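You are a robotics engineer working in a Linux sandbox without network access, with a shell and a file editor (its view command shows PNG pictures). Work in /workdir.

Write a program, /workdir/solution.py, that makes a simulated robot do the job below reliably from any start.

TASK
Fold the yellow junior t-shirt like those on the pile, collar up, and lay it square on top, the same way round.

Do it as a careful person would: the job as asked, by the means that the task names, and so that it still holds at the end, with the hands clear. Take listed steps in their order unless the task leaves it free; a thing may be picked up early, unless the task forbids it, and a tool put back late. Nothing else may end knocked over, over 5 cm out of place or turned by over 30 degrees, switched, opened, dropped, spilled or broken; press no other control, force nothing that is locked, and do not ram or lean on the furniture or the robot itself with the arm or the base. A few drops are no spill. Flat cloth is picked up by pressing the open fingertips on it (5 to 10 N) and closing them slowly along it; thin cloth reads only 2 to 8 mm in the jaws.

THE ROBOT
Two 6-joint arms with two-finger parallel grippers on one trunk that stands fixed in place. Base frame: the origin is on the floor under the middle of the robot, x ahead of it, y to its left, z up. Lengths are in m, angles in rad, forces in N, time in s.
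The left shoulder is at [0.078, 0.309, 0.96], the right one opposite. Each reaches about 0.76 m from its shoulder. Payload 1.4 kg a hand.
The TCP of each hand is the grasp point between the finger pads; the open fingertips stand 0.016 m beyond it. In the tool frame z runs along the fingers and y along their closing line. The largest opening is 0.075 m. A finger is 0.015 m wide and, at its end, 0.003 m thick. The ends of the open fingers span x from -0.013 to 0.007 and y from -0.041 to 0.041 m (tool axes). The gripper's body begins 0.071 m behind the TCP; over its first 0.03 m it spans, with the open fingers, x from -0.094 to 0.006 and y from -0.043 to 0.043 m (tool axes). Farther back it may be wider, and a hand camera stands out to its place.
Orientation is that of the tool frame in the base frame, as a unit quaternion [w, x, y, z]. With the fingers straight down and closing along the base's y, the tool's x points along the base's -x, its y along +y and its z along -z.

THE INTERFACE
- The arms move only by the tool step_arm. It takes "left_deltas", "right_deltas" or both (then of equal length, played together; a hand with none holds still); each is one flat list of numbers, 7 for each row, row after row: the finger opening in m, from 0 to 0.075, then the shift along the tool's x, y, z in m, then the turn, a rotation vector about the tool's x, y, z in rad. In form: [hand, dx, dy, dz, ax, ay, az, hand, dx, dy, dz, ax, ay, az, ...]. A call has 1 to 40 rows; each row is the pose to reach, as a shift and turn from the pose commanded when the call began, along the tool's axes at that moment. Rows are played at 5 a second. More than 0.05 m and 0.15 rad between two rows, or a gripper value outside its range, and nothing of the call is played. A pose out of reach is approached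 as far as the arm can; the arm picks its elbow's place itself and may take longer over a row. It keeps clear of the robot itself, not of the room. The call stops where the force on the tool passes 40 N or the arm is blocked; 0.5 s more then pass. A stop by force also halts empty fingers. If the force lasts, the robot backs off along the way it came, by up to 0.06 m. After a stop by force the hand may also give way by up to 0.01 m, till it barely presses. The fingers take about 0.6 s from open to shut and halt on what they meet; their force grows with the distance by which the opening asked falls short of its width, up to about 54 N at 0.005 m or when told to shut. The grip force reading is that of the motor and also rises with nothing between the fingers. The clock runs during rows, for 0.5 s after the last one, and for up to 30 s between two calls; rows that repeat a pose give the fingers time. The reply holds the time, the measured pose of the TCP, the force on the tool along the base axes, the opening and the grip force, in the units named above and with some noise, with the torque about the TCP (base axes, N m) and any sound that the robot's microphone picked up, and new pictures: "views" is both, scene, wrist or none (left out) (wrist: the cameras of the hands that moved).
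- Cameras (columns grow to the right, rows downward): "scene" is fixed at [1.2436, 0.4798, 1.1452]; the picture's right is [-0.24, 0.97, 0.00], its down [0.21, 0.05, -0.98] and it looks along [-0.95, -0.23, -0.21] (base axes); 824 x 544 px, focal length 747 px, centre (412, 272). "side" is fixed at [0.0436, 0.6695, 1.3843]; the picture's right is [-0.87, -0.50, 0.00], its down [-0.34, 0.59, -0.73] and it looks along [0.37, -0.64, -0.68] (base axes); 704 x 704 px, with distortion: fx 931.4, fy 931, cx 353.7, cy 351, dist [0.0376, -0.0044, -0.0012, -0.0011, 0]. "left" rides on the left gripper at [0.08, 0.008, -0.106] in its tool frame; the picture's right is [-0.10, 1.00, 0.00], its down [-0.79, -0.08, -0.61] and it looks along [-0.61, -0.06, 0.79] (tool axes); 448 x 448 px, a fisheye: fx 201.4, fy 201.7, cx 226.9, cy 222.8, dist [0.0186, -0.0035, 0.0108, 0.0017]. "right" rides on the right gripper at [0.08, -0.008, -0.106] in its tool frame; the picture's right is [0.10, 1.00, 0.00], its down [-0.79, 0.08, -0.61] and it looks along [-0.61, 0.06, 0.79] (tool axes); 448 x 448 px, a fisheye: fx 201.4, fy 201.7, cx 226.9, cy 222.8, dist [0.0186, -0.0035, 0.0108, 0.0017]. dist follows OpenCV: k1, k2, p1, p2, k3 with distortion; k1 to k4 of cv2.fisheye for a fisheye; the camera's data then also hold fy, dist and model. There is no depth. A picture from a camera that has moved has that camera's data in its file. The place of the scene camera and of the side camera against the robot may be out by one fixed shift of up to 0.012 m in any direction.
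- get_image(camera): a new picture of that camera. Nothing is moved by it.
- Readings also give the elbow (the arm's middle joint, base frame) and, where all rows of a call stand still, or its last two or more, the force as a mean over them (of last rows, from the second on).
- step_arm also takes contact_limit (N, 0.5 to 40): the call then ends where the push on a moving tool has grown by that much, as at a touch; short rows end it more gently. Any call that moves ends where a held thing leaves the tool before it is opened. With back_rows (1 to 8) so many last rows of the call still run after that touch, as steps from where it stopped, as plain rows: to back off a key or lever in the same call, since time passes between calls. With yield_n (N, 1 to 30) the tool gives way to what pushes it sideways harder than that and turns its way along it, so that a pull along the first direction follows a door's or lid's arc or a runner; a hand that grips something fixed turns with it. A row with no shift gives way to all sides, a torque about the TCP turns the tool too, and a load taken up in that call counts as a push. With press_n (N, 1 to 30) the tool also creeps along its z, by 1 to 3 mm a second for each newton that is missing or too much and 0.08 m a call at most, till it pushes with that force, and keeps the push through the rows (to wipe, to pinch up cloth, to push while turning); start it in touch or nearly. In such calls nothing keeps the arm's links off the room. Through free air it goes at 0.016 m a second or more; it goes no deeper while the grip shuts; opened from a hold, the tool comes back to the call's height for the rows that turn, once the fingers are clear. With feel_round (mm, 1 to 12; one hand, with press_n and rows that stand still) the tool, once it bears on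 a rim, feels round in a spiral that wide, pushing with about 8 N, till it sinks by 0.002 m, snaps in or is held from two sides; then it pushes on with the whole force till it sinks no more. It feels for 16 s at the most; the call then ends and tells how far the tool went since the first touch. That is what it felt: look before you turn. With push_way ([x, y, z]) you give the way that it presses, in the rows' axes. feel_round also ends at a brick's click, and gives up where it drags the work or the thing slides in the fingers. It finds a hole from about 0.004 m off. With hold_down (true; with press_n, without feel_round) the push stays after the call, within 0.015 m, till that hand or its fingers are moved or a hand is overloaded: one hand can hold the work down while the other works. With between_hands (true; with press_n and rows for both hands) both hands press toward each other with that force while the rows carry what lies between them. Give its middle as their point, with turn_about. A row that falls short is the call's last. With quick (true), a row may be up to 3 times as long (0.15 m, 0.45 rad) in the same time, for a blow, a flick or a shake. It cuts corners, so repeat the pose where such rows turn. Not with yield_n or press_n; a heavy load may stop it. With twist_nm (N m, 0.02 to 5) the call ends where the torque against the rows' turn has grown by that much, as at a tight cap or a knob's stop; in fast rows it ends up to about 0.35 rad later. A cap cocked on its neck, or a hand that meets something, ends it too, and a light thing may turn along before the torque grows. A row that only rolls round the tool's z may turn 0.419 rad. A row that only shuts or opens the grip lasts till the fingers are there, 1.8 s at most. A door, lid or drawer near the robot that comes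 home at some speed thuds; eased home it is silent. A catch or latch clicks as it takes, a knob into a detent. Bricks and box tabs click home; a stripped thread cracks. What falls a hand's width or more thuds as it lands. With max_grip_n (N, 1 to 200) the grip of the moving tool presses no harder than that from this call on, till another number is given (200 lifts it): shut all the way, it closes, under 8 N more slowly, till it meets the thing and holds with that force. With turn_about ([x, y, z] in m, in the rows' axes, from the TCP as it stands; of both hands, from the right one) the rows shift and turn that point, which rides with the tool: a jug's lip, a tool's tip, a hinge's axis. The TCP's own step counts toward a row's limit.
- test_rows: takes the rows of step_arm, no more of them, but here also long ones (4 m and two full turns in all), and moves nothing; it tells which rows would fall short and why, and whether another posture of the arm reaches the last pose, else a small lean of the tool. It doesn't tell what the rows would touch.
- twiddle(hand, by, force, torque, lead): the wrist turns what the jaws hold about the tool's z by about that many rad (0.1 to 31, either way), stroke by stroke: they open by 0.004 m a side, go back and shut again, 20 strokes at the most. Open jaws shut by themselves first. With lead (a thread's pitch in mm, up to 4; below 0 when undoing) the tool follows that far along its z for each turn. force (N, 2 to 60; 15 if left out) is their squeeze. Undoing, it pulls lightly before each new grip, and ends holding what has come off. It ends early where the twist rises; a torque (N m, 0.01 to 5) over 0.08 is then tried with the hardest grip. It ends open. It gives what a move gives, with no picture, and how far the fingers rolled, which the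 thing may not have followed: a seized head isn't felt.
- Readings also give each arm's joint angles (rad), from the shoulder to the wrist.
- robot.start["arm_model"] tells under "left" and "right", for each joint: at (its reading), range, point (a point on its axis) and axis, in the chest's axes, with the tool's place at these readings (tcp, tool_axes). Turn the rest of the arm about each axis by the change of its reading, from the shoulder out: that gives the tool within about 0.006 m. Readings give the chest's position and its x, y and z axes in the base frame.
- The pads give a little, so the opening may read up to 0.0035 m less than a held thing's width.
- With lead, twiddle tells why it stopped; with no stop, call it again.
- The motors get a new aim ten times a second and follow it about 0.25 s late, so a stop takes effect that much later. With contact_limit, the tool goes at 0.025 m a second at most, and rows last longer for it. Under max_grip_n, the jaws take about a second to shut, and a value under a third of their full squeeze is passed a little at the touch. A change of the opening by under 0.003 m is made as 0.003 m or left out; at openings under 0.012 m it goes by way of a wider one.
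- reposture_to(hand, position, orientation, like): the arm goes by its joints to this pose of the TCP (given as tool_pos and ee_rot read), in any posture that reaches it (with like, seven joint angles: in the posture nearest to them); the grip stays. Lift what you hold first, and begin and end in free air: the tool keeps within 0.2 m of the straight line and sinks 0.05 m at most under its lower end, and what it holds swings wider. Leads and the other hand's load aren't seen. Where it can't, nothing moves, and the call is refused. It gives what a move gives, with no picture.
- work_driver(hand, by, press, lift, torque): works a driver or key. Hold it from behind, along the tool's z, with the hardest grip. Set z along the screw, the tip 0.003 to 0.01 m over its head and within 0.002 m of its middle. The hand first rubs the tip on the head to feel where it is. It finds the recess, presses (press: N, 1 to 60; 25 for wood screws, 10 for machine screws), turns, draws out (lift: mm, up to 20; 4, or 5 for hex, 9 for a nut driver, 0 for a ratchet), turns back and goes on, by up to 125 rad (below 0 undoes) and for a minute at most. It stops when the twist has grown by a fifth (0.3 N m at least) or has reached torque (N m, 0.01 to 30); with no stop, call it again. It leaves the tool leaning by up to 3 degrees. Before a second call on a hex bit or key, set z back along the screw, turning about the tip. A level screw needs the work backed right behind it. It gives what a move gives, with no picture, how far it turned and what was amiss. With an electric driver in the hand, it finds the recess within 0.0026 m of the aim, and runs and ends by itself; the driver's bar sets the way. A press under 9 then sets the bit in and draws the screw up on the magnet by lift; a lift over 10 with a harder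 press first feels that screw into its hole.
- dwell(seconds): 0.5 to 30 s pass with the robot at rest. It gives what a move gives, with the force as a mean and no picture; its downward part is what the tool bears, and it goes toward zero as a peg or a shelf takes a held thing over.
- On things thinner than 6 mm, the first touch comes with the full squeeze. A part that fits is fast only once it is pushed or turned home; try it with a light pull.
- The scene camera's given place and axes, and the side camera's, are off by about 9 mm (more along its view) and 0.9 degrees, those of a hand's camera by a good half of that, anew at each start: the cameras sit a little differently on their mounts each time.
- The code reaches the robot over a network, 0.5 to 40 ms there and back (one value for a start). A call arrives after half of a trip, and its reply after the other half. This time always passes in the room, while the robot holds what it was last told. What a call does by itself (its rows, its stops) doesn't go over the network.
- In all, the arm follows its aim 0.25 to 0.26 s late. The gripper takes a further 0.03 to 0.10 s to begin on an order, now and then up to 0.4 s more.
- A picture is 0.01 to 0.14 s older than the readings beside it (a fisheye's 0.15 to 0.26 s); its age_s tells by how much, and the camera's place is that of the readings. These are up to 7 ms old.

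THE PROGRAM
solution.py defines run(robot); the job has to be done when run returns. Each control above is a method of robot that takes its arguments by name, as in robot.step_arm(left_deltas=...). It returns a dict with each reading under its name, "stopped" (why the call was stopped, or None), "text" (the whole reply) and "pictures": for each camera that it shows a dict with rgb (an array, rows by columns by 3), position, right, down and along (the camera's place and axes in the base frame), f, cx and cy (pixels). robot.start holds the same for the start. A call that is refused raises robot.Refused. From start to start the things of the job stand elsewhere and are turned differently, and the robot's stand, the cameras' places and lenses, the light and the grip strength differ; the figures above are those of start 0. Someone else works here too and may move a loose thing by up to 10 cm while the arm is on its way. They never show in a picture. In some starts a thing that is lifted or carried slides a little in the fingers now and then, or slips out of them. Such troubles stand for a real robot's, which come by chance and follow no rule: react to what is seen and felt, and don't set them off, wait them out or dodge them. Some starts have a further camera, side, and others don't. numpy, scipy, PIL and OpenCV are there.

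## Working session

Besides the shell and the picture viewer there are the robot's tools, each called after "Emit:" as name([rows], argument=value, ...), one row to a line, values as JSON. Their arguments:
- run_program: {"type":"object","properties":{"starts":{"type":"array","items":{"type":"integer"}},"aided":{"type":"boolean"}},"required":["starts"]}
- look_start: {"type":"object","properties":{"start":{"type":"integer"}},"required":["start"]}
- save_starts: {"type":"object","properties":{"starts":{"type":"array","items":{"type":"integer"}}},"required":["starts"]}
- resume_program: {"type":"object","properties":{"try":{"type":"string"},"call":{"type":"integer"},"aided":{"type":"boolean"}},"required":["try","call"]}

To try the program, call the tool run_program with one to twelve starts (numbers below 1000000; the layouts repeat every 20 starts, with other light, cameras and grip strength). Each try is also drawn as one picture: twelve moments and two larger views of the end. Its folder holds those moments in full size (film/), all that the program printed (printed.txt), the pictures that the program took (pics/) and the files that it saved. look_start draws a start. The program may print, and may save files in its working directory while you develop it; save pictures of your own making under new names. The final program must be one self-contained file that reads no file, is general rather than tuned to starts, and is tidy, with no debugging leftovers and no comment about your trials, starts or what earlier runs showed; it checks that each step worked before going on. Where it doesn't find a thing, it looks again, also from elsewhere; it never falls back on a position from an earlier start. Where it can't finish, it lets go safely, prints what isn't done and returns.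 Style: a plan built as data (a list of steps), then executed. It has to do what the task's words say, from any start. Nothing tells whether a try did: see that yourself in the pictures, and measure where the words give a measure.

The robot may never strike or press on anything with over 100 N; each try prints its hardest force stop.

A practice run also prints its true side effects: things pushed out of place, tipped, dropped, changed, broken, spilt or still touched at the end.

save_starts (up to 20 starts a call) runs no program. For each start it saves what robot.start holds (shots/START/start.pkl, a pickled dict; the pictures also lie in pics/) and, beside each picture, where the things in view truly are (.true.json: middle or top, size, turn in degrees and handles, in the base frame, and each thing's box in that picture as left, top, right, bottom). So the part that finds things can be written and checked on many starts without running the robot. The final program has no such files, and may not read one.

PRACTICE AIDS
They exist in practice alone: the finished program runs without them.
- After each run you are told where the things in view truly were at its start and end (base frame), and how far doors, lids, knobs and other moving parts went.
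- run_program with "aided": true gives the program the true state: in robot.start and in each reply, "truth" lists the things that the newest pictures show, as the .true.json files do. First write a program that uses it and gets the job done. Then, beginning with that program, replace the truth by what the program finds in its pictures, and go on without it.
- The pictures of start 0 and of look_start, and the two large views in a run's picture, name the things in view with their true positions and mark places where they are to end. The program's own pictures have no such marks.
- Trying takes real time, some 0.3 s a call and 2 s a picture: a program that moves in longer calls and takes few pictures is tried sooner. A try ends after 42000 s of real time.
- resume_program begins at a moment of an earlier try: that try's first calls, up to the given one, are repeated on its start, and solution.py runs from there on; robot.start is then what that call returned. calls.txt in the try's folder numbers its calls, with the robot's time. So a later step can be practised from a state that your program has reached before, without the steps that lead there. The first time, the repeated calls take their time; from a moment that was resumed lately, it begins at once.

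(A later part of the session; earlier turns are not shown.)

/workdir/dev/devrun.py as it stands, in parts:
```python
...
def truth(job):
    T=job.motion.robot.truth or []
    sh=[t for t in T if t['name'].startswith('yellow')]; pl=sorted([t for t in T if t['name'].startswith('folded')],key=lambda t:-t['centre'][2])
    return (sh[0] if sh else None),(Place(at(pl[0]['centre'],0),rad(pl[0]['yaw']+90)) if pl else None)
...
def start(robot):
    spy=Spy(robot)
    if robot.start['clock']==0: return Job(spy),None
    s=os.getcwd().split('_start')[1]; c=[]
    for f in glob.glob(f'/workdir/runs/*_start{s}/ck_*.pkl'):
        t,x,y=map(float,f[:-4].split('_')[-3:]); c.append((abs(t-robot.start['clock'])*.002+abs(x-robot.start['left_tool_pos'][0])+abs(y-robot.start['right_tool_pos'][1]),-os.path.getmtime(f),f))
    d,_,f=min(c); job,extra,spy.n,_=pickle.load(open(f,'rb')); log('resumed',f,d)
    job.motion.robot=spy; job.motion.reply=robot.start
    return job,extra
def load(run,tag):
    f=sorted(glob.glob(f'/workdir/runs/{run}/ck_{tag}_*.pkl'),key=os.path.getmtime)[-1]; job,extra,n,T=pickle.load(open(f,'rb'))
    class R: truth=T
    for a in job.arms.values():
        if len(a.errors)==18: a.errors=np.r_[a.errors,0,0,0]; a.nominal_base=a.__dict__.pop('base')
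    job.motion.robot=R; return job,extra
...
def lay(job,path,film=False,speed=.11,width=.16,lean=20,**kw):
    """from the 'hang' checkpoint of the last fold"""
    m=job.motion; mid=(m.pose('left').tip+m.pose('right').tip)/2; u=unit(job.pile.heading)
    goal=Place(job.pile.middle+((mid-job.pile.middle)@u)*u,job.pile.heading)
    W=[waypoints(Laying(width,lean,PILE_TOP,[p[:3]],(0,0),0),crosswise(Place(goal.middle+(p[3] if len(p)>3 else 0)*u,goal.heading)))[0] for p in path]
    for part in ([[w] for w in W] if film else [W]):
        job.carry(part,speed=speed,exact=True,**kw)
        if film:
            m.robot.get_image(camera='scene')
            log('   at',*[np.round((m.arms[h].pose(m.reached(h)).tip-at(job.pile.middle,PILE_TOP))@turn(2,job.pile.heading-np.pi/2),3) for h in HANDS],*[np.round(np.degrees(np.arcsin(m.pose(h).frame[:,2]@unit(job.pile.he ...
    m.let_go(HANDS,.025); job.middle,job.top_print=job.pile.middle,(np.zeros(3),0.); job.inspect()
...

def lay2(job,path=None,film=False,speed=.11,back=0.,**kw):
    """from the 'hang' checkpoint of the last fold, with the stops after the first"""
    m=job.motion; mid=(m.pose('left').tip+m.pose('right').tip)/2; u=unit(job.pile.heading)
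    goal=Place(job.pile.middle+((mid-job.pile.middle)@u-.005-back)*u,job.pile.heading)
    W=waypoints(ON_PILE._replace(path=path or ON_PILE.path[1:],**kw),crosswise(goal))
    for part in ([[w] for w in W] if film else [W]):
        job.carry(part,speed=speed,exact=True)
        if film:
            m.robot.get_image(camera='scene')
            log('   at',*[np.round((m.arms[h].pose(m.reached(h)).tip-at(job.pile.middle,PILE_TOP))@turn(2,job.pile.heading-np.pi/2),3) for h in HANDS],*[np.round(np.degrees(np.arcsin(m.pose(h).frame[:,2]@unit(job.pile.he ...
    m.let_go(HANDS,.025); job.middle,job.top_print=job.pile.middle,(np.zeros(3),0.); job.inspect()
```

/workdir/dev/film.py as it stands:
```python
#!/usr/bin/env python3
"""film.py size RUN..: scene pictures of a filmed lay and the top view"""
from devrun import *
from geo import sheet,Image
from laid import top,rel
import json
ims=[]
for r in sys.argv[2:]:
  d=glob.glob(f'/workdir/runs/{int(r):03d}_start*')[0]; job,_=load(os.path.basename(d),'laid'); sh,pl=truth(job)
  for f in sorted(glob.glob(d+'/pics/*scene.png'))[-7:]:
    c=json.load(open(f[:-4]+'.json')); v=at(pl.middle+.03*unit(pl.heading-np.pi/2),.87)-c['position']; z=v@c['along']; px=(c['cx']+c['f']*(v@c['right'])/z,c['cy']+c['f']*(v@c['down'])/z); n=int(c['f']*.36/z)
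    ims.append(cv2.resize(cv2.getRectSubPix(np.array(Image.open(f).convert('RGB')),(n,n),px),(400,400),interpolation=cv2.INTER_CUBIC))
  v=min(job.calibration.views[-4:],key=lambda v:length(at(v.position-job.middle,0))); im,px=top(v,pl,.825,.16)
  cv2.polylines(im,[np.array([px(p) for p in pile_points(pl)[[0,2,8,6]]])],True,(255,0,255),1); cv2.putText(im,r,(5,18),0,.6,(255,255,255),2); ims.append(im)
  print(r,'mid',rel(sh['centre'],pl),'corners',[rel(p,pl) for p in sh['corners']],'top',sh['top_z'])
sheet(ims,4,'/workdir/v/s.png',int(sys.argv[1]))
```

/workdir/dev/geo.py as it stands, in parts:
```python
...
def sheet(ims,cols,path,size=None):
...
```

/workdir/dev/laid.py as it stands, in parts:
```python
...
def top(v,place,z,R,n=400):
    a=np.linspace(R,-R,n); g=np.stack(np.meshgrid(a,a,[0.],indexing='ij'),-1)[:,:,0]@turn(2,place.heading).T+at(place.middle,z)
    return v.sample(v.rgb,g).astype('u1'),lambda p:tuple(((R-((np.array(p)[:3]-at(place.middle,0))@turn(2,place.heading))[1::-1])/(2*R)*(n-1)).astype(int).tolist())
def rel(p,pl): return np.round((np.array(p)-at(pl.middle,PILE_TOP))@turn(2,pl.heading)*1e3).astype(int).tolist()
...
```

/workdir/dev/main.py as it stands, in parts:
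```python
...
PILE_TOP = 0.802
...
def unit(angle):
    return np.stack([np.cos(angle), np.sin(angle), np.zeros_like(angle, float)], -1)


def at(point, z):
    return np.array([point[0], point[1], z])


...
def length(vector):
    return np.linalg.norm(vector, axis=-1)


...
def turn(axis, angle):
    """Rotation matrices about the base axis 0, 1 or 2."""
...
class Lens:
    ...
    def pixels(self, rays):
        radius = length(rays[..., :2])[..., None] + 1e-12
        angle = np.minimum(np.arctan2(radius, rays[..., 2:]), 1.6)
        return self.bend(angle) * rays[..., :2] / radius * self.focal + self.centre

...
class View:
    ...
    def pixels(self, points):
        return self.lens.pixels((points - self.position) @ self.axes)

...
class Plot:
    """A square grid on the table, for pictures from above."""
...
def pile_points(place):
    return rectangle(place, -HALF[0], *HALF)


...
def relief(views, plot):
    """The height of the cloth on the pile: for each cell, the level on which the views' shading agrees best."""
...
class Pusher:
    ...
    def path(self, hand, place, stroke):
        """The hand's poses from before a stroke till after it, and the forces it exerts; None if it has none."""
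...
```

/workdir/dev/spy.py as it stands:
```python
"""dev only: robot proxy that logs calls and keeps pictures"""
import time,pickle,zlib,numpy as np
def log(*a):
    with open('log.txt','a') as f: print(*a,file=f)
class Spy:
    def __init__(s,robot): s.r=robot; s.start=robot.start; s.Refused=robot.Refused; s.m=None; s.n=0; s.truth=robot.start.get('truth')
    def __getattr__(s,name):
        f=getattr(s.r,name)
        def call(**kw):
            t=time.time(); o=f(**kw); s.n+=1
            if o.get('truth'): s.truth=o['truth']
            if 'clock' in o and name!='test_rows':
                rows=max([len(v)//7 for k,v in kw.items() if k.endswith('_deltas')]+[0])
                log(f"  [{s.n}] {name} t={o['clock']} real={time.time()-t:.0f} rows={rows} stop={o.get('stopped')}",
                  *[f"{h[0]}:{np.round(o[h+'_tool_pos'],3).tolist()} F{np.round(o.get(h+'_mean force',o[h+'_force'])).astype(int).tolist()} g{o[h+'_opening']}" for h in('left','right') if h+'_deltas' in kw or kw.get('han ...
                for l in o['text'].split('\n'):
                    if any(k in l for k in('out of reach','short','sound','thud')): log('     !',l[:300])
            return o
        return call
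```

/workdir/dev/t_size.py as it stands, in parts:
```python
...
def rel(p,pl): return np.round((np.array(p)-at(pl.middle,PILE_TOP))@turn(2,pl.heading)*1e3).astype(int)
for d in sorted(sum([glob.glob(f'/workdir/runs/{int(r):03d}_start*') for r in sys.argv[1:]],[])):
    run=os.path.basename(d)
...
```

```bash
cd /workdir/dev; rm -f ../v/s.png; python3 film.py 330 99; grep "   at" ../runs/099_start210/log.txt; cat ../solution.py
```

```text
99 mid [2, 2, 16] corners [[89, 92, 25], [-106, 84, 26], [-93, -77, 18], [116, -96, 8]] top 0.84
   at [-0.055  0.064  0.282] [-0.052 -0.08   0.259] 39.0 38.0
   at [-0.018  0.068  0.242] [-0.02  -0.076  0.219] 42.0 42.0
   at [0.054 0.069 0.198] [ 0.066 -0.074  0.188] 42.0 46.0
   at [0.11  0.066 0.163] [ 0.153 -0.069  0.164] 47.0 46.0
   at [0.079 0.064 0.132] [ 0.101 -0.078  0.13 ] 43.0 46.0
   at [0.027 0.055 0.099] [ 0.027 -0.089  0.098] 42.0 44.0
   at [-0.032  0.055  0.066] [-0.033 -0.092  0.068] 47.0 46.0
   at [-0.066  0.056  0.034] [-0.066 -0.093  0.037] 48.0 36.0
import sys; sys.path.insert(0,'/workdir/dev')
from devrun import *
def run(robot):
    job,_=start(robot); lay2(job,film=True,back=.005)
```

View /workdir/v/s.png

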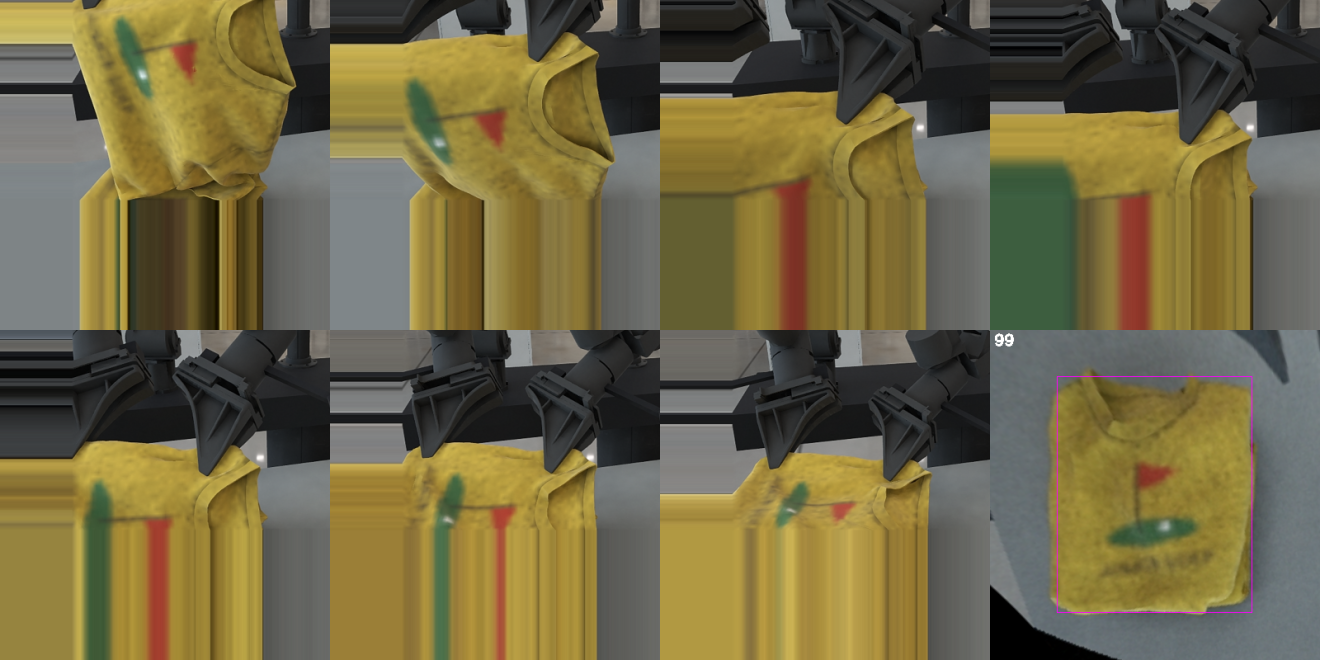

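```bash
cd /workdir; cat > solution.py <<'E'
import sys; sys.path.insert(0,'/workdir/dev')
from devrun import *
PATH=[(-0.05, (0.29, 0.26), 45, 0.01), ((-0.01, -0.01), (0.25, 0.218), 50, 0.015),
    ((0.06, 0.085), (0.205, 0.192), 50, 0.015), ((0.118, 0.188), (0.162, 0.172), 50, 0.015),
    ((0.086, 0.125), 0.135, 50, 0.01), ((0.033,0.045), 0.1, 52), ((-0.027,-0.02), 0.07, 55), ((-0.062, -0.062), 0.035, 55)]
def run(robot):
    job,_=start(robot); lay2(job,PATH,back=.005)
E
cat > dev/lays.py <<'E'
#!/usr/bin/env python3
"""lays.py size RUN..: top view, an oblique view and the relief of lays"""
from devrun import *
from geo import sheet
from laid import top,rel
ims=[]
for r in sys.argv[2:]:
 for d in sorted(glob.glob(f'/workdir/runs/{int(r):03d}_start*') if '_' not in r else ['/workdir/runs/'+r]):
  job,_=load(os.path.basename(d),'laid'); sh,pl=truth(job); V=sorted(job.calibration.views[-4:],key=lambda v:length(at(v.position-job.middle,0)))
  im,px=top(V[0],pl,.825,.16); box=np.array([px(p) for p in pile_points(pl)[[0,2,8,6]]])
  cv2.polylines(im,[box],True,(255,0,255),1); cv2.putText(im,os.path.basename(d).replace('_start','/'),(5,18),0,.6,(255,255,255),2); ims.append(im)
  v=min(V,key=lambda v:(v.position-pl.middle)@unit(pl.heading+np.pi/2-.6)); c=v.pixels(at(pl.middle,.8)); ims.append(cv2.resize(cv2.getRectSubPix(v.rgb,(230,230),tuple(map(float,c))),(400,400),interpolation=cv2.INTER_CUBIC))
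  plot=Plot(pl.middle,.16,.002); plot.points=(plot.points-plot.middle)[::-1,::-1]@turn(2,pl.heading).T+plot.middle; H=relief(V,plot)-PILE_TOP
  im=cv2.resize(cv2.applyColorMap(np.clip((H+.016)/.07*255,0,255).astype('u1'),cv2.COLORMAP_TURBO)[...,::-1],(400,400),interpolation=cv2.INTER_NEAREST); cv2.polylines(im,[box],True,(255,255,255),1); ims.append(im)
  print(os.path.basename(d),'mid',rel(sh['centre'],pl),'neck',rel(sh['neck'],pl),'corners',[rel(p,pl) for p in sh['corners']],'top',sh['top_z'])
sheet(ims,6,'/workdir/v/s.png',int(sys.argv[1]))
E
```

```text
(no output)
```

Emit:
resume_program(try="096_start210", call=123, aided=true)

```text
start 210: the program ran to its end; ended at 310 s after 6 calls; force stops 0; side effects: junior pile was pushed out of place; picture: runs/100_start210/film.png
truly, at the start (base frame, m): yellow junior t-shirt middle [0.37, -0.038, 0.77], its own corners (two of the hem, then the upper outer ends) [[0.334, -0.039, 0.742], [0.374, -0.062, 0.742], [0.405, -0.123, 0.741], [0.371, 0.057, 0.741]], the middle of its top edge [0.434, -0.027, 0.741], 20% lying open; folded yellow t-shirt middle [0.43, -0.311, 0.792], turned -92.0 degrees; folded yellow t-shirt middle [0.429, -0.311, 0.771], turned -91.0 degrees; folded yellow t-shirt middle [0.434, -0.319, 0.75], turned -93.0 degrees
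truly, at the end (base frame, m): yellow junior t-shirt middle [0.424, -0.282, 0.818], its own corners (two of the hem, then the upper outer ends) [[0.4, -0.193, 0.814], [0.425, -0.211, 0.804], [0.468, -0.237, 0.808], [0.404, -0.231, 0.816]], the middle of its top edge [0.457, -0.166, 0.801], 29% lying open; folded yellow t-shirt middle [0.425, -0.282, 0.792], turned -20.0 degrees; folded yellow t-shirt middle [0.426, -0.284, 0.771], turned -19.0 degrees; folded yellow t-shirt middle [0.43, -0.283, 0.75], turned -21.0 degrees
```

```bash
cd /workdir/dev; rm -f ../v/s.png; python3 lays.py 260 99 100
```

```text
099_start210 mid [2, 2, 16] neck [119, 7, 3] corners [[89, 92, 25], [-106, 84, 26], [-93, -77, 18], [116, -96, 8]] top 0.84
100_start210 mid [0, 1, 16] neck [120, 10, -1] corners [[87, 91, 19], [-108, 79, 24], [-91, -78, 22], [124, -77, 11]] top 0.842
```

View /workdir/v/s.png

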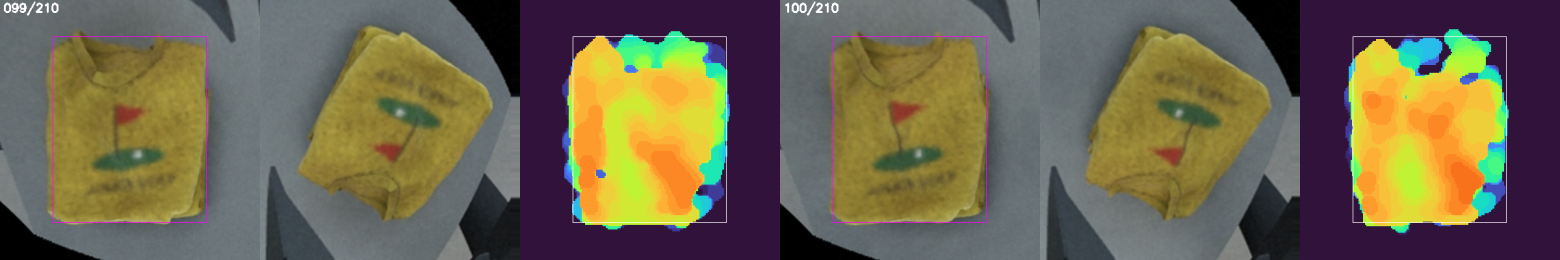

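```bash
cd /workdir; python3 - <<'E'
s=open('dev/devrun.py').read()
i=s.index('def lay2'); s=s[:i]+s[i:].replace("m.robot.get_image(camera='scene')","m.robot.get_image(camera=film)")
open('dev/devrun.py','w').write(s)
E
sed -i "s/back=.005)/film='right',back=.005)/" solution.py; ls runs/096_start210/pics | grep -c side; cat dev/last.py
```

```text
2
#!/usr/bin/env python3
"""last.py RUN N cols size [regex]: the last N pictures"""
import sys,glob,re; sys.path.insert(0,'/workdir/dev')
from geo import *
a=sys.argv[1]
run=sorted(glob.glob('/workdir/runs/*'))[-1] if a=='-' else (glob.glob(f'/workdir/runs/{int(a):03d}_*')[0] if a.isdigit() else '/workdir/runs/'+a)
rx=sys.argv[5] if len(sys.argv)>5 else 'left|right|scene'
fs=[f for f in sorted(glob.glob(run+'/pics/*.png')) if re.search(rx,f.split('/')[-1])][-int(sys.argv[2]):]
ims=[]
for f in fs:
    im=np.array(Image.open(f).convert('RGB'))
    if im.shape[0]==448: im=im[:296]
    elif im.shape[0]==im.shape[1]: im=np.pad(im,((0,0),(0,int(im.shape[0]*.51)),(0,0)))
    im=im.copy(); cv2.putText(im,f.split('/')[-1][:-4],(5,18),0,0.6,(255,0,255),2); ims.append(im)
sheet(ims,int(sys.argv[3]),'/workdir/v/s.png',int(sys.argv[4])); print(run,len(fs))
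```

Emit:
resume_program(try="096_start210", call=123, aided=true)

```text
start 210: the program ran to its end; ended at 315 s after 21 calls; force stops 0; side effects: junior pile was pushed out of place; picture: runs/101_start210/film.png
truly, at the start (base frame, m): yellow junior t-shirt middle [0.37, -0.038, 0.77], its own corners (two of the hem, then the upper outer ends) [[0.334, -0.039, 0.742], [0.374, -0.062, 0.742], [0.405, -0.123, 0.741], [0.371, 0.057, 0.741]], the middle of its top edge [0.434, -0.027, 0.741], 20% lying open; folded yellow t-shirt middle [0.43, -0.311, 0.792], turned -92.0 degrees; folded yellow t-shirt middle [0.429, -0.311, 0.771], turned -91.0 degrees; folded yellow t-shirt middle [0.434, -0.319, 0.75], turned -93.0 degrees
truly, at the end (base frame, m): yellow junior t-shirt middle [0.428, -0.284, 0.817], its own corners (two of the hem, then the upper outer ends) [[0.395, -0.192, 0.804], [0.447, -0.222, 0.815], [0.448, -0.222, 0.803], [0.407, -0.236, 0.813]], the middle of its top edge [0.459, -0.168, 0.8], 30% lying open; folded yellow t-shirt middle [0.425, -0.282, 0.792], turned -20.0 degrees; folded yellow t-shirt middle [0.426, -0.284, 0.771], turned -19.0 degrees; folded yellow t-shirt middle [0.43, -0.283, 0.75], turned -21.0 degrees
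```

```bash
cd /workdir/dev; grep "   at" ../runs/101_start210/log.txt; python3 lays.py 260 101; rm -f ../v/s.png; python3 - <<'E'
from geo import *
import glob
F=sorted(glob.glob('/workdir/runs/101_start210/pics/*right.png')); print([f[-14:] for f in F])
sheet([np.array(Image.open(f).convert('RGB')) for f in F[-10:-2]],4,'/workdir/v/s.png',380)
E
```

```text
   at [-0.055  0.064  0.282] [-0.052 -0.08   0.259] 39.0 38.0
   at [-0.017  0.068  0.245] [-0.01  -0.075  0.22 ] 42.0 42.0
   at [0.054 0.069 0.198] [ 0.08  -0.073  0.188] 42.0 46.0
   at [0.115 0.065 0.163] [ 0.175 -0.064  0.162] 47.0 45.0
   at [0.083 0.064 0.132] [ 0.12  -0.075  0.129] 43.0 46.0
   at [0.031 0.055 0.099] [ 0.042 -0.09   0.098] 45.0 47.0
   at [-0.03   0.054  0.067] [-0.022 -0.091  0.069] 47.0 46.0
   at [-0.064  0.055  0.034] [-0.06  -0.092  0.037] 46.0 35.0
101_start210 mid [-1, -4, 15] neck [119, 7, -2] corners [[92, 84, 17], [-108, 79, 25], [-98, -84, 21], [118, -98, 6]] top 0.839
['/157_right.png', '/159_right.png', '/161_right.png', '/163_right.png', '/165_right.png', '/167_right.png', '/169_right.png', '/171_right.png', '/175_right.png', '/177_right.png']
```

View /workdir/v/s.png

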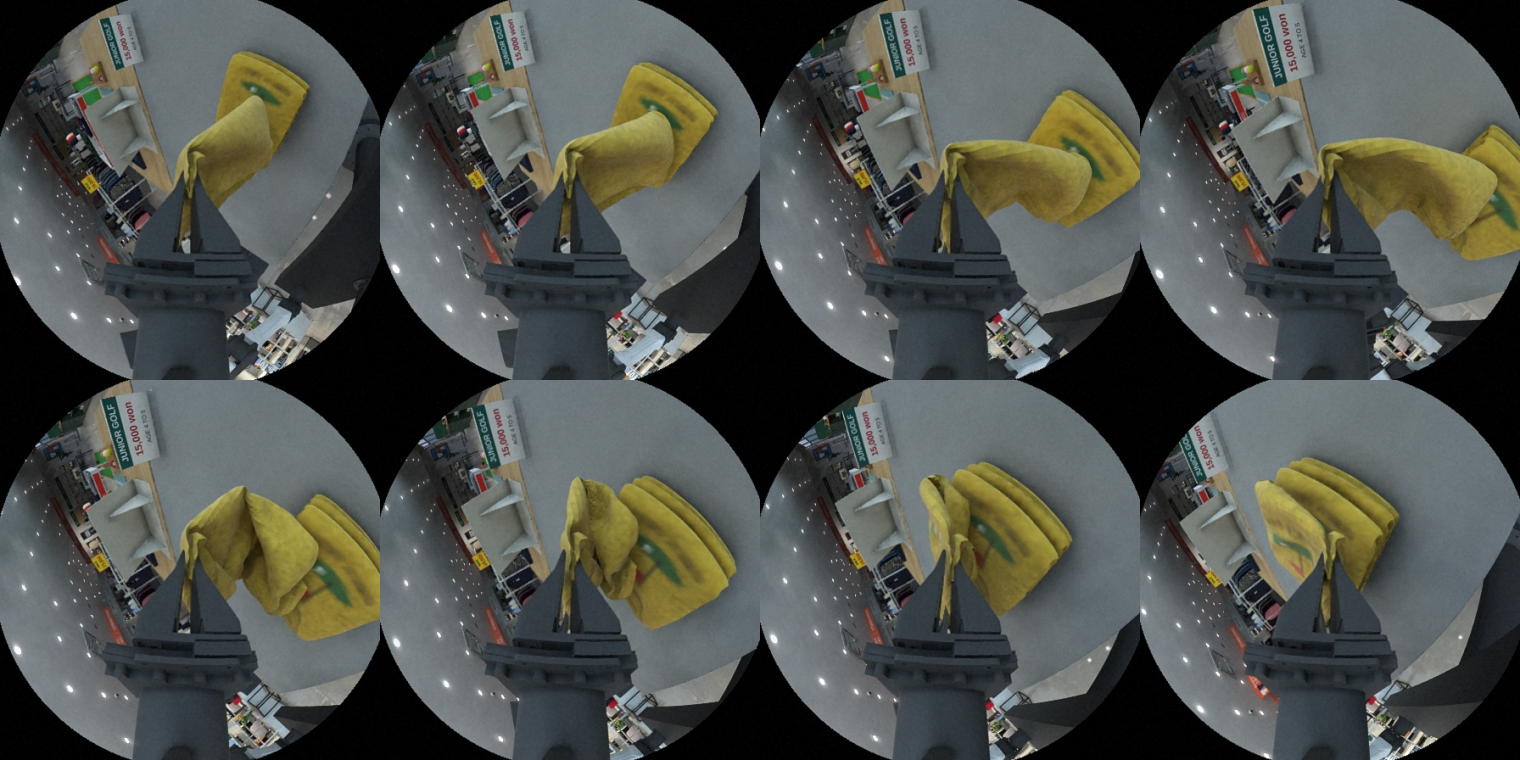

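```bash
cd /workdir; cat > solution.py <<'E'
import sys; sys.path.insert(0,'/workdir/dev')
from devrun import *
PATH=[(-0.05, (0.29, 0.26), 45, -0.015), ((-0.01, -0.02), (0.25, 0.218), 50, -0.015),
    ((0.06, 0.075), (0.205, 0.192), 50, -0.015), ((0.116, 0.172), (0.162, 0.172), 50, -0.015),
    ((0.084, 0.115), 0.135, 50, -0.01), ((0.03,0.035), 0.1, 52,-0.003), (-0.028, 0.07, 55), ((-0.063, -0.064), 0.035, 55)]
def run(robot):
    job,_=start(robot); lay2(job,PATH,film='right',back=.005)
E
cat > dev/film2.py <<'E'
#!/usr/bin/env python3
"""film2.py size RUN..: right wrist film of a lay, top view and relief"""
from devrun import *
from geo import sheet,Image
from laid import top,rel
ims=[]
for r in sys.argv[2:]:
  d=glob.glob(f'/workdir/runs/{int(r):03d}_start*')[0]; job,_=load(os.path.basename(d),'laid'); sh,pl=truth(job); V=sorted(job.calibration.views[-4:],key=lambda v:length(at(v.position-job.middle,0)))
  F=sorted(glob.glob(d+'/pics/*right.png'))[-10:-2]
  for k in (1,3,4,5): ims.append(cv2.resize(np.array(Image.open(F[k]).convert('RGB'))[40:330,158:448],(400,400),interpolation=cv2.INTER_CUBIC))
  im,px=top(V[0],pl,.825,.16); box=np.array([px(p) for p in pile_points(pl)[[0,2,8,6]]])
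  cv2.polylines(im,[box],True,(255,0,255),1); cv2.putText(im,r,(5,18),0,.6,(255,255,255),2); ims.append(im)
  plot=Plot(pl.middle,.16,.002); plot.points=(plot.points-plot.middle)[::-1,::-1]@turn(2,pl.heading).T+plot.middle; H=relief(V,plot)-PILE_TOP
  im=cv2.resize(cv2.applyColorMap(np.clip((H+.016)/.07*255,0,255).astype('u1'),cv2.COLORMAP_TURBO)[...,::-1],(400,400),interpolation=cv2.INTER_NEAREST); cv2.polylines(im,[box],True,(255,255,255),1); ims.append(im)
  print(r,'mid',rel(sh['centre'],pl),'neck',rel(sh['neck'],pl),'corners',[rel(p,pl) for p in sh['corners']],'top',sh['top_z'])
sheet(ims,6,'/workdir/v/s.png',int(sys.argv[1]))
E
```

```text
(no output)
```

Emit:
resume_program(try="096_start210", call=123, aided=true)

```text
start 210: the program ran to its end; ended at 315 s after 21 calls; force stops 0; side effects: junior pile was pushed out of place; picture: runs/102_start210/film.png
truly, at the start (base frame, m): yellow junior t-shirt middle [0.37, -0.038, 0.77], its own corners (two of the hem, then the upper outer ends) [[0.334, -0.039, 0.742], [0.374, -0.062, 0.742], [0.405, -0.123, 0.741], [0.371, 0.057, 0.741]], the middle of its top edge [0.434, -0.027, 0.741], 20% lying open; folded yellow t-shirt middle [0.43, -0.311, 0.792], turned -92.0 degrees; folded yellow t-shirt middle [0.429, -0.311, 0.771], turned -91.0 degrees; folded yellow t-shirt middle [0.434, -0.319, 0.75], turned -93.0 degrees
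truly, at the end (base frame, m): yellow junior t-shirt middle [0.42, -0.289, 0.818], its own corners (two of the hem, then the upper outer ends) [[0.402, -0.194, 0.813], [0.404, -0.236, 0.804], [0.436, -0.239, 0.803], [0.402, -0.232, 0.822]], the middle of its top edge [0.459, -0.172, 0.803], 29% lying open; folded yellow t-shirt middle [0.425, -0.282, 0.792], turned -20.0 degrees; folded yellow t-shirt middle [0.426, -0.284, 0.771], turned -19.0 degrees; folded yellow t-shirt middle [0.43, -0.283, 0.75], turned -21.0 degrees
```

```bash
cd /workdir; cat > solution.py <<'E'
import sys; sys.path.insert(0,'/workdir/dev')
from devrun import *
PATH=[(-0.05, (0.27, 0.265), 45, 0.005), ((-0.015, -0.02), (0.222, 0.218), 50, 0.005),
    ((0.06, 0.075), (0.192, 0.192), 50, 0.005), ((0.116, 0.172), (0.162, 0.172), 50, 0.005),
    ((0.084, 0.115), 0.135, 50, 0.003), ((0.03,0.035), 0.1, 52), (-0.028, 0.07, 55), ((-0.063, -0.064), 0.035, 55)]
def run(robot):
    job,_=start(robot); lay2(job,PATH,film='right',back=.005)
E
```

```text
(no output)
```

Emit:
resume_program(try="096_start210", call=123, aided=true)

```text
start 210: the program ran to its end; ended at 314 s after 21 calls; force stops 0; side effects: junior pile was pushed out of place; picture: runs/103_start210/film.png
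truly, at the start (base frame, m): yellow junior t-shirt middle [0.37, -0.038, 0.77], its own corners (two of the hem, then the upper outer ends) [[0.334, -0.039, 0.742], [0.374, -0.062, 0.742], [0.405, -0.123, 0.741], [0.371, 0.057, 0.741]], the middle of its top edge [0.434, -0.027, 0.741], 20% lying open; folded yellow t-shirt middle [0.43, -0.311, 0.792], turned -92.0 degrees; folded yellow t-shirt middle [0.429, -0.311, 0.771], turned -91.0 degrees; folded yellow t-shirt middle [0.434, -0.319, 0.75], turned -93.0 degrees
truly, at the end (base frame, m): yellow junior t-shirt middle [0.422, -0.288, 0.817], its own corners (two of the hem, then the upper outer ends) [[0.401, -0.193, 0.813], [0.418, -0.238, 0.807], [0.434, -0.247, 0.803], [0.404, -0.232, 0.821]], the middle of its top edge [0.458, -0.171, 0.803], 29% lying open; folded yellow t-shirt middle [0.425, -0.282, 0.792], turned -20.0 degrees; folded yellow t-shirt middle [0.426, -0.284, 0.771], turned -19.0 degrees; folded yellow t-shirt middle [0.43, -0.283, 0.75], turned -21.0 degrees
```

```bash
cd /workdir/dev; rm -f ../v/s.png; python3 film2.py 250 101 102 103
```

```text
101 mid [-1, -4, 15] neck [119, 7, -2] corners [[92, 84, 17], [-108, 79, 25], [-98, -84, 21], [118, -98, 6]] top 0.839
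102 mid [-8, 2, 16] neck [115, 6, 1] corners [[99, 78, 26], [-108, 83, 22], [-109, -74, 19], [110, -82, 1]] top 0.845
103 mid [-7, 1, 15] neck [116, 7, 1] corners [[99, 80, 27], [-108, 83, 20], [-106, -82, 10], [109, -84, 1]] top 0.84
```

View /workdir/v/s.png

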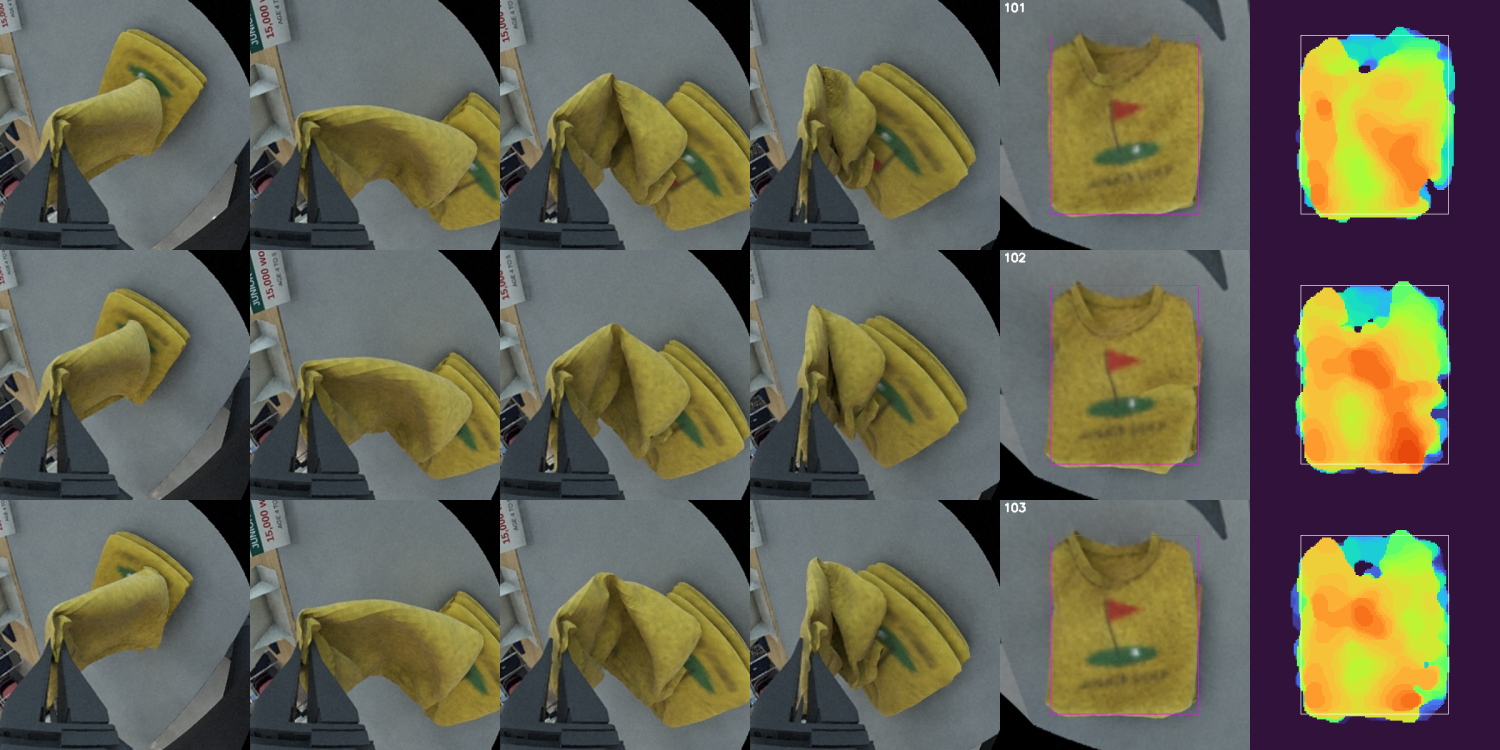

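```bash
cd /workdir; cat > solution.py <<'E'
import sys; sys.path.insert(0,'/workdir/dev')
from devrun import *
PATH=[(-0.05, (0.275, 0.265), 45, 0.005), ((-0.01, -0.01), (0.225, 0.218), 50, 0.005),
    ((0.075, 0.085), (0.195, 0.192), 50, 0.005), ((0.14, 0.188), (0.166, 0.172), 50, 0.005),
    ((0.1, 0.125), 0.135, 50, 0.003), ((0.038,0.045), 0.1, 52), (-0.025, 0.07, 55), ((-0.066, -0.066), 0.035, 55)]
def run(robot):
    job,_=start(robot); lay2(job,PATH,film='right',back=.005)
E
```

```text
(no output)
```

Emit:
resume_program(try="096_start210", call=123, aided=true)

```text
start 210: the program ran to its end; ended at 314 s after 21 calls; force stops 0; side effects: junior pile was pushed out of place; picture: runs/104_start210/film.png
truly, at the start (base frame, m): yellow junior t-shirt middle [0.37, -0.038, 0.77], its own corners (two of the hem, then the upper outer ends) [[0.334, -0.039, 0.742], [0.374, -0.062, 0.742], [0.405, -0.123, 0.741], [0.371, 0.057, 0.741]], the middle of its top edge [0.434, -0.027, 0.741], 20% lying open; folded yellow t-shirt middle [0.43, -0.311, 0.792], turned -92.0 degrees; folded yellow t-shirt middle [0.429, -0.311, 0.771], turned -91.0 degrees; folded yellow t-shirt middle [0.434, -0.319, 0.75], turned -93.0 degrees
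truly, at the end (base frame, m): yellow junior t-shirt middle [0.428, -0.292, 0.817], its own corners (two of the hem, then the upper outer ends) [[0.397, -0.194, 0.811], [0.441, -0.252, 0.813], [0.447, -0.26, 0.803], [0.403, -0.235, 0.81]], the middle of its top edge [0.459, -0.169, 0.803], 31% lying open; folded yellow t-shirt middle [0.425, -0.282, 0.792], turned -20.0 degrees; folded yellow t-shirt middle [0.426, -0.284, 0.771], turned -19.0 degrees; folded yellow t-shirt middle [0.43, -0.283, 0.75], turned -21.0 degrees
```

```bash
cd /workdir; cat > solution.py <<'E'
import sys; sys.path.insert(0,'/workdir/dev')
from devrun import *
PATH=[(-0.05, (0.275, 0.265), 45, 0.005), ((-0.01, -0.01), (0.225, 0.218), 50, 0.005),
    ((0.075, 0.085), (0.195, 0.192), 50, 0.005), ((0.14, 0.188), (0.166, 0.172), 50, 0.005),
    ((0.11, 0.135), (0.155,0.16), 50, 0.003), ((0.06,0.07), 0.135, 52), (-0.015, 0.09, 55), ((-0.066, -0.066), 0.035, 55)]
def run(robot):
    job,_=start(robot); lay2(job,PATH,film='right',back=.005)
E
```

```text
(no output)
```

Emit:
resume_program(try="096_start210", call=123, aided=true)

```text
start 210: the program ran to its end; ended at 315 s after 21 calls; force stops 0; side effects: junior pile was pushed out of place; picture: runs/105_start210/film.png
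truly, at the start (base frame, m): yellow junior t-shirt middle [0.37, -0.038, 0.77], its own corners (two of the hem, then the upper outer ends) [[0.334, -0.039, 0.742], [0.374, -0.062, 0.742], [0.405, -0.123, 0.741], [0.371, 0.057, 0.741]], the middle of its top edge [0.434, -0.027, 0.741], 20% lying open; folded yellow t-shirt middle [0.43, -0.311, 0.792], turned -92.0 degrees; folded yellow t-shirt middle [0.429, -0.311, 0.771], turned -91.0 degrees; folded yellow t-shirt middle [0.434, -0.319, 0.75], turned -93.0 degrees
truly, at the end (base frame, m): yellow junior t-shirt middle [0.426, -0.288, 0.817], its own corners (two of the hem, then the upper outer ends) [[0.393, -0.192, 0.805], [0.448, -0.244, 0.816], [0.438, -0.245, 0.803], [0.403, -0.235, 0.811]], the middle of its top edge [0.461, -0.169, 0.802], 30% lying open; folded yellow t-shirt middle [0.425, -0.282, 0.792], turned -20.0 degrees; folded yellow t-shirt middle [0.426, -0.284, 0.771], turned -19.0 degrees; folded yellow t-shirt middle [0.43, -0.283, 0.75], turned -21.0 degrees
```

```bash
cd /workdir; cat > solution.py <<'E'
import sys; sys.path.insert(0,'/workdir/dev')
from devrun import *
PATH=[(-0.05, (0.275, 0.265), 45, 0.005), ((-0.01, -0.01), (0.225, 0.218), 50, 0.005),
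    ((0.075, 0.085), (0.195, 0.192), 50, 0.005), ((0.14, 0.188), (0.166, 0.172), 50, 0.005),
    ((0.1, 0.125), 0.135, 50, 0.003), ((0.038,0.045), 0.1, 52), (-0.025, 0.07, 55), ((-0.066, -0.066), 0.035, 55)]
def run(robot):
    job,_=start(robot); lay2(job,PATH,back=.005)
E
```

```text
(no output)
```

Emit:
resume_program(try="096_start210", call=123, aided=true)

```text
start 210: the program ran to its end; ended at 310 s after 6 calls; force stops 0; side effects: junior pile was pushed out of place; picture: runs/106_start210/film.png
truly, at the start (base frame, m): yellow junior t-shirt middle [0.37, -0.038, 0.77], its own corners (two of the hem, then the upper outer ends) [[0.334, -0.039, 0.742], [0.374, -0.062, 0.742], [0.405, -0.123, 0.741], [0.371, 0.057, 0.741]], the middle of its top edge [0.434, -0.027, 0.741], 20% lying open; folded yellow t-shirt middle [0.43, -0.311, 0.792], turned -92.0 degrees; folded yellow t-shirt middle [0.429, -0.311, 0.771], turned -91.0 degrees; folded yellow t-shirt middle [0.434, -0.319, 0.75], turned -93.0 degrees
truly, at the end (base frame, m): yellow junior t-shirt middle [0.424, -0.289, 0.816], its own corners (two of the hem, then the upper outer ends) [[0.393, -0.194, 0.807], [0.438, -0.238, 0.813], [0.439, -0.243, 0.803], [0.401, -0.233, 0.814]], the middle of its top edge [0.456, -0.169, 0.803], 31% lying open; folded yellow t-shirt middle [0.425, -0.282, 0.792], turned -20.0 degrees; folded yellow t-shirt middle [0.426, -0.284, 0.771], turned -19.0 degrees; folded yellow t-shirt middle [0.43, -0.283, 0.75], turned -21.0 degrees
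```

```bash
cd /workdir/dev; rm -f ../v/s.png; sed -i 's/  for k in (1,3,4,5): ims.append(\(.*\))$/  for k in (1,3,4,5): ims.append(\1 if len(F)>5 else np.zeros((400,400,3),"u1"))/' film2.py; python3 film2.py 250 104 105 106
```

```text
104 mid [-8, -6, 15] neck [118, 7, 1] corners [[91, 84, 19], [-110, 82, 24], [-104, -101, 22], [109, -94, 0]] top 0.839
105 mid [-5, -3, 15] neck [118, 5, 0] corners [[92, 86, 18], [-106, 85, 23], [-96, -93, 28], [112, -91, 10]] top 0.85
106 mid [-7, -1, 14] neck [117, 10, 1] corners [[86, 93, 22], [-109, 86, 23], [-105, -91, 20], [109, -93, 2]] top 0.84
```

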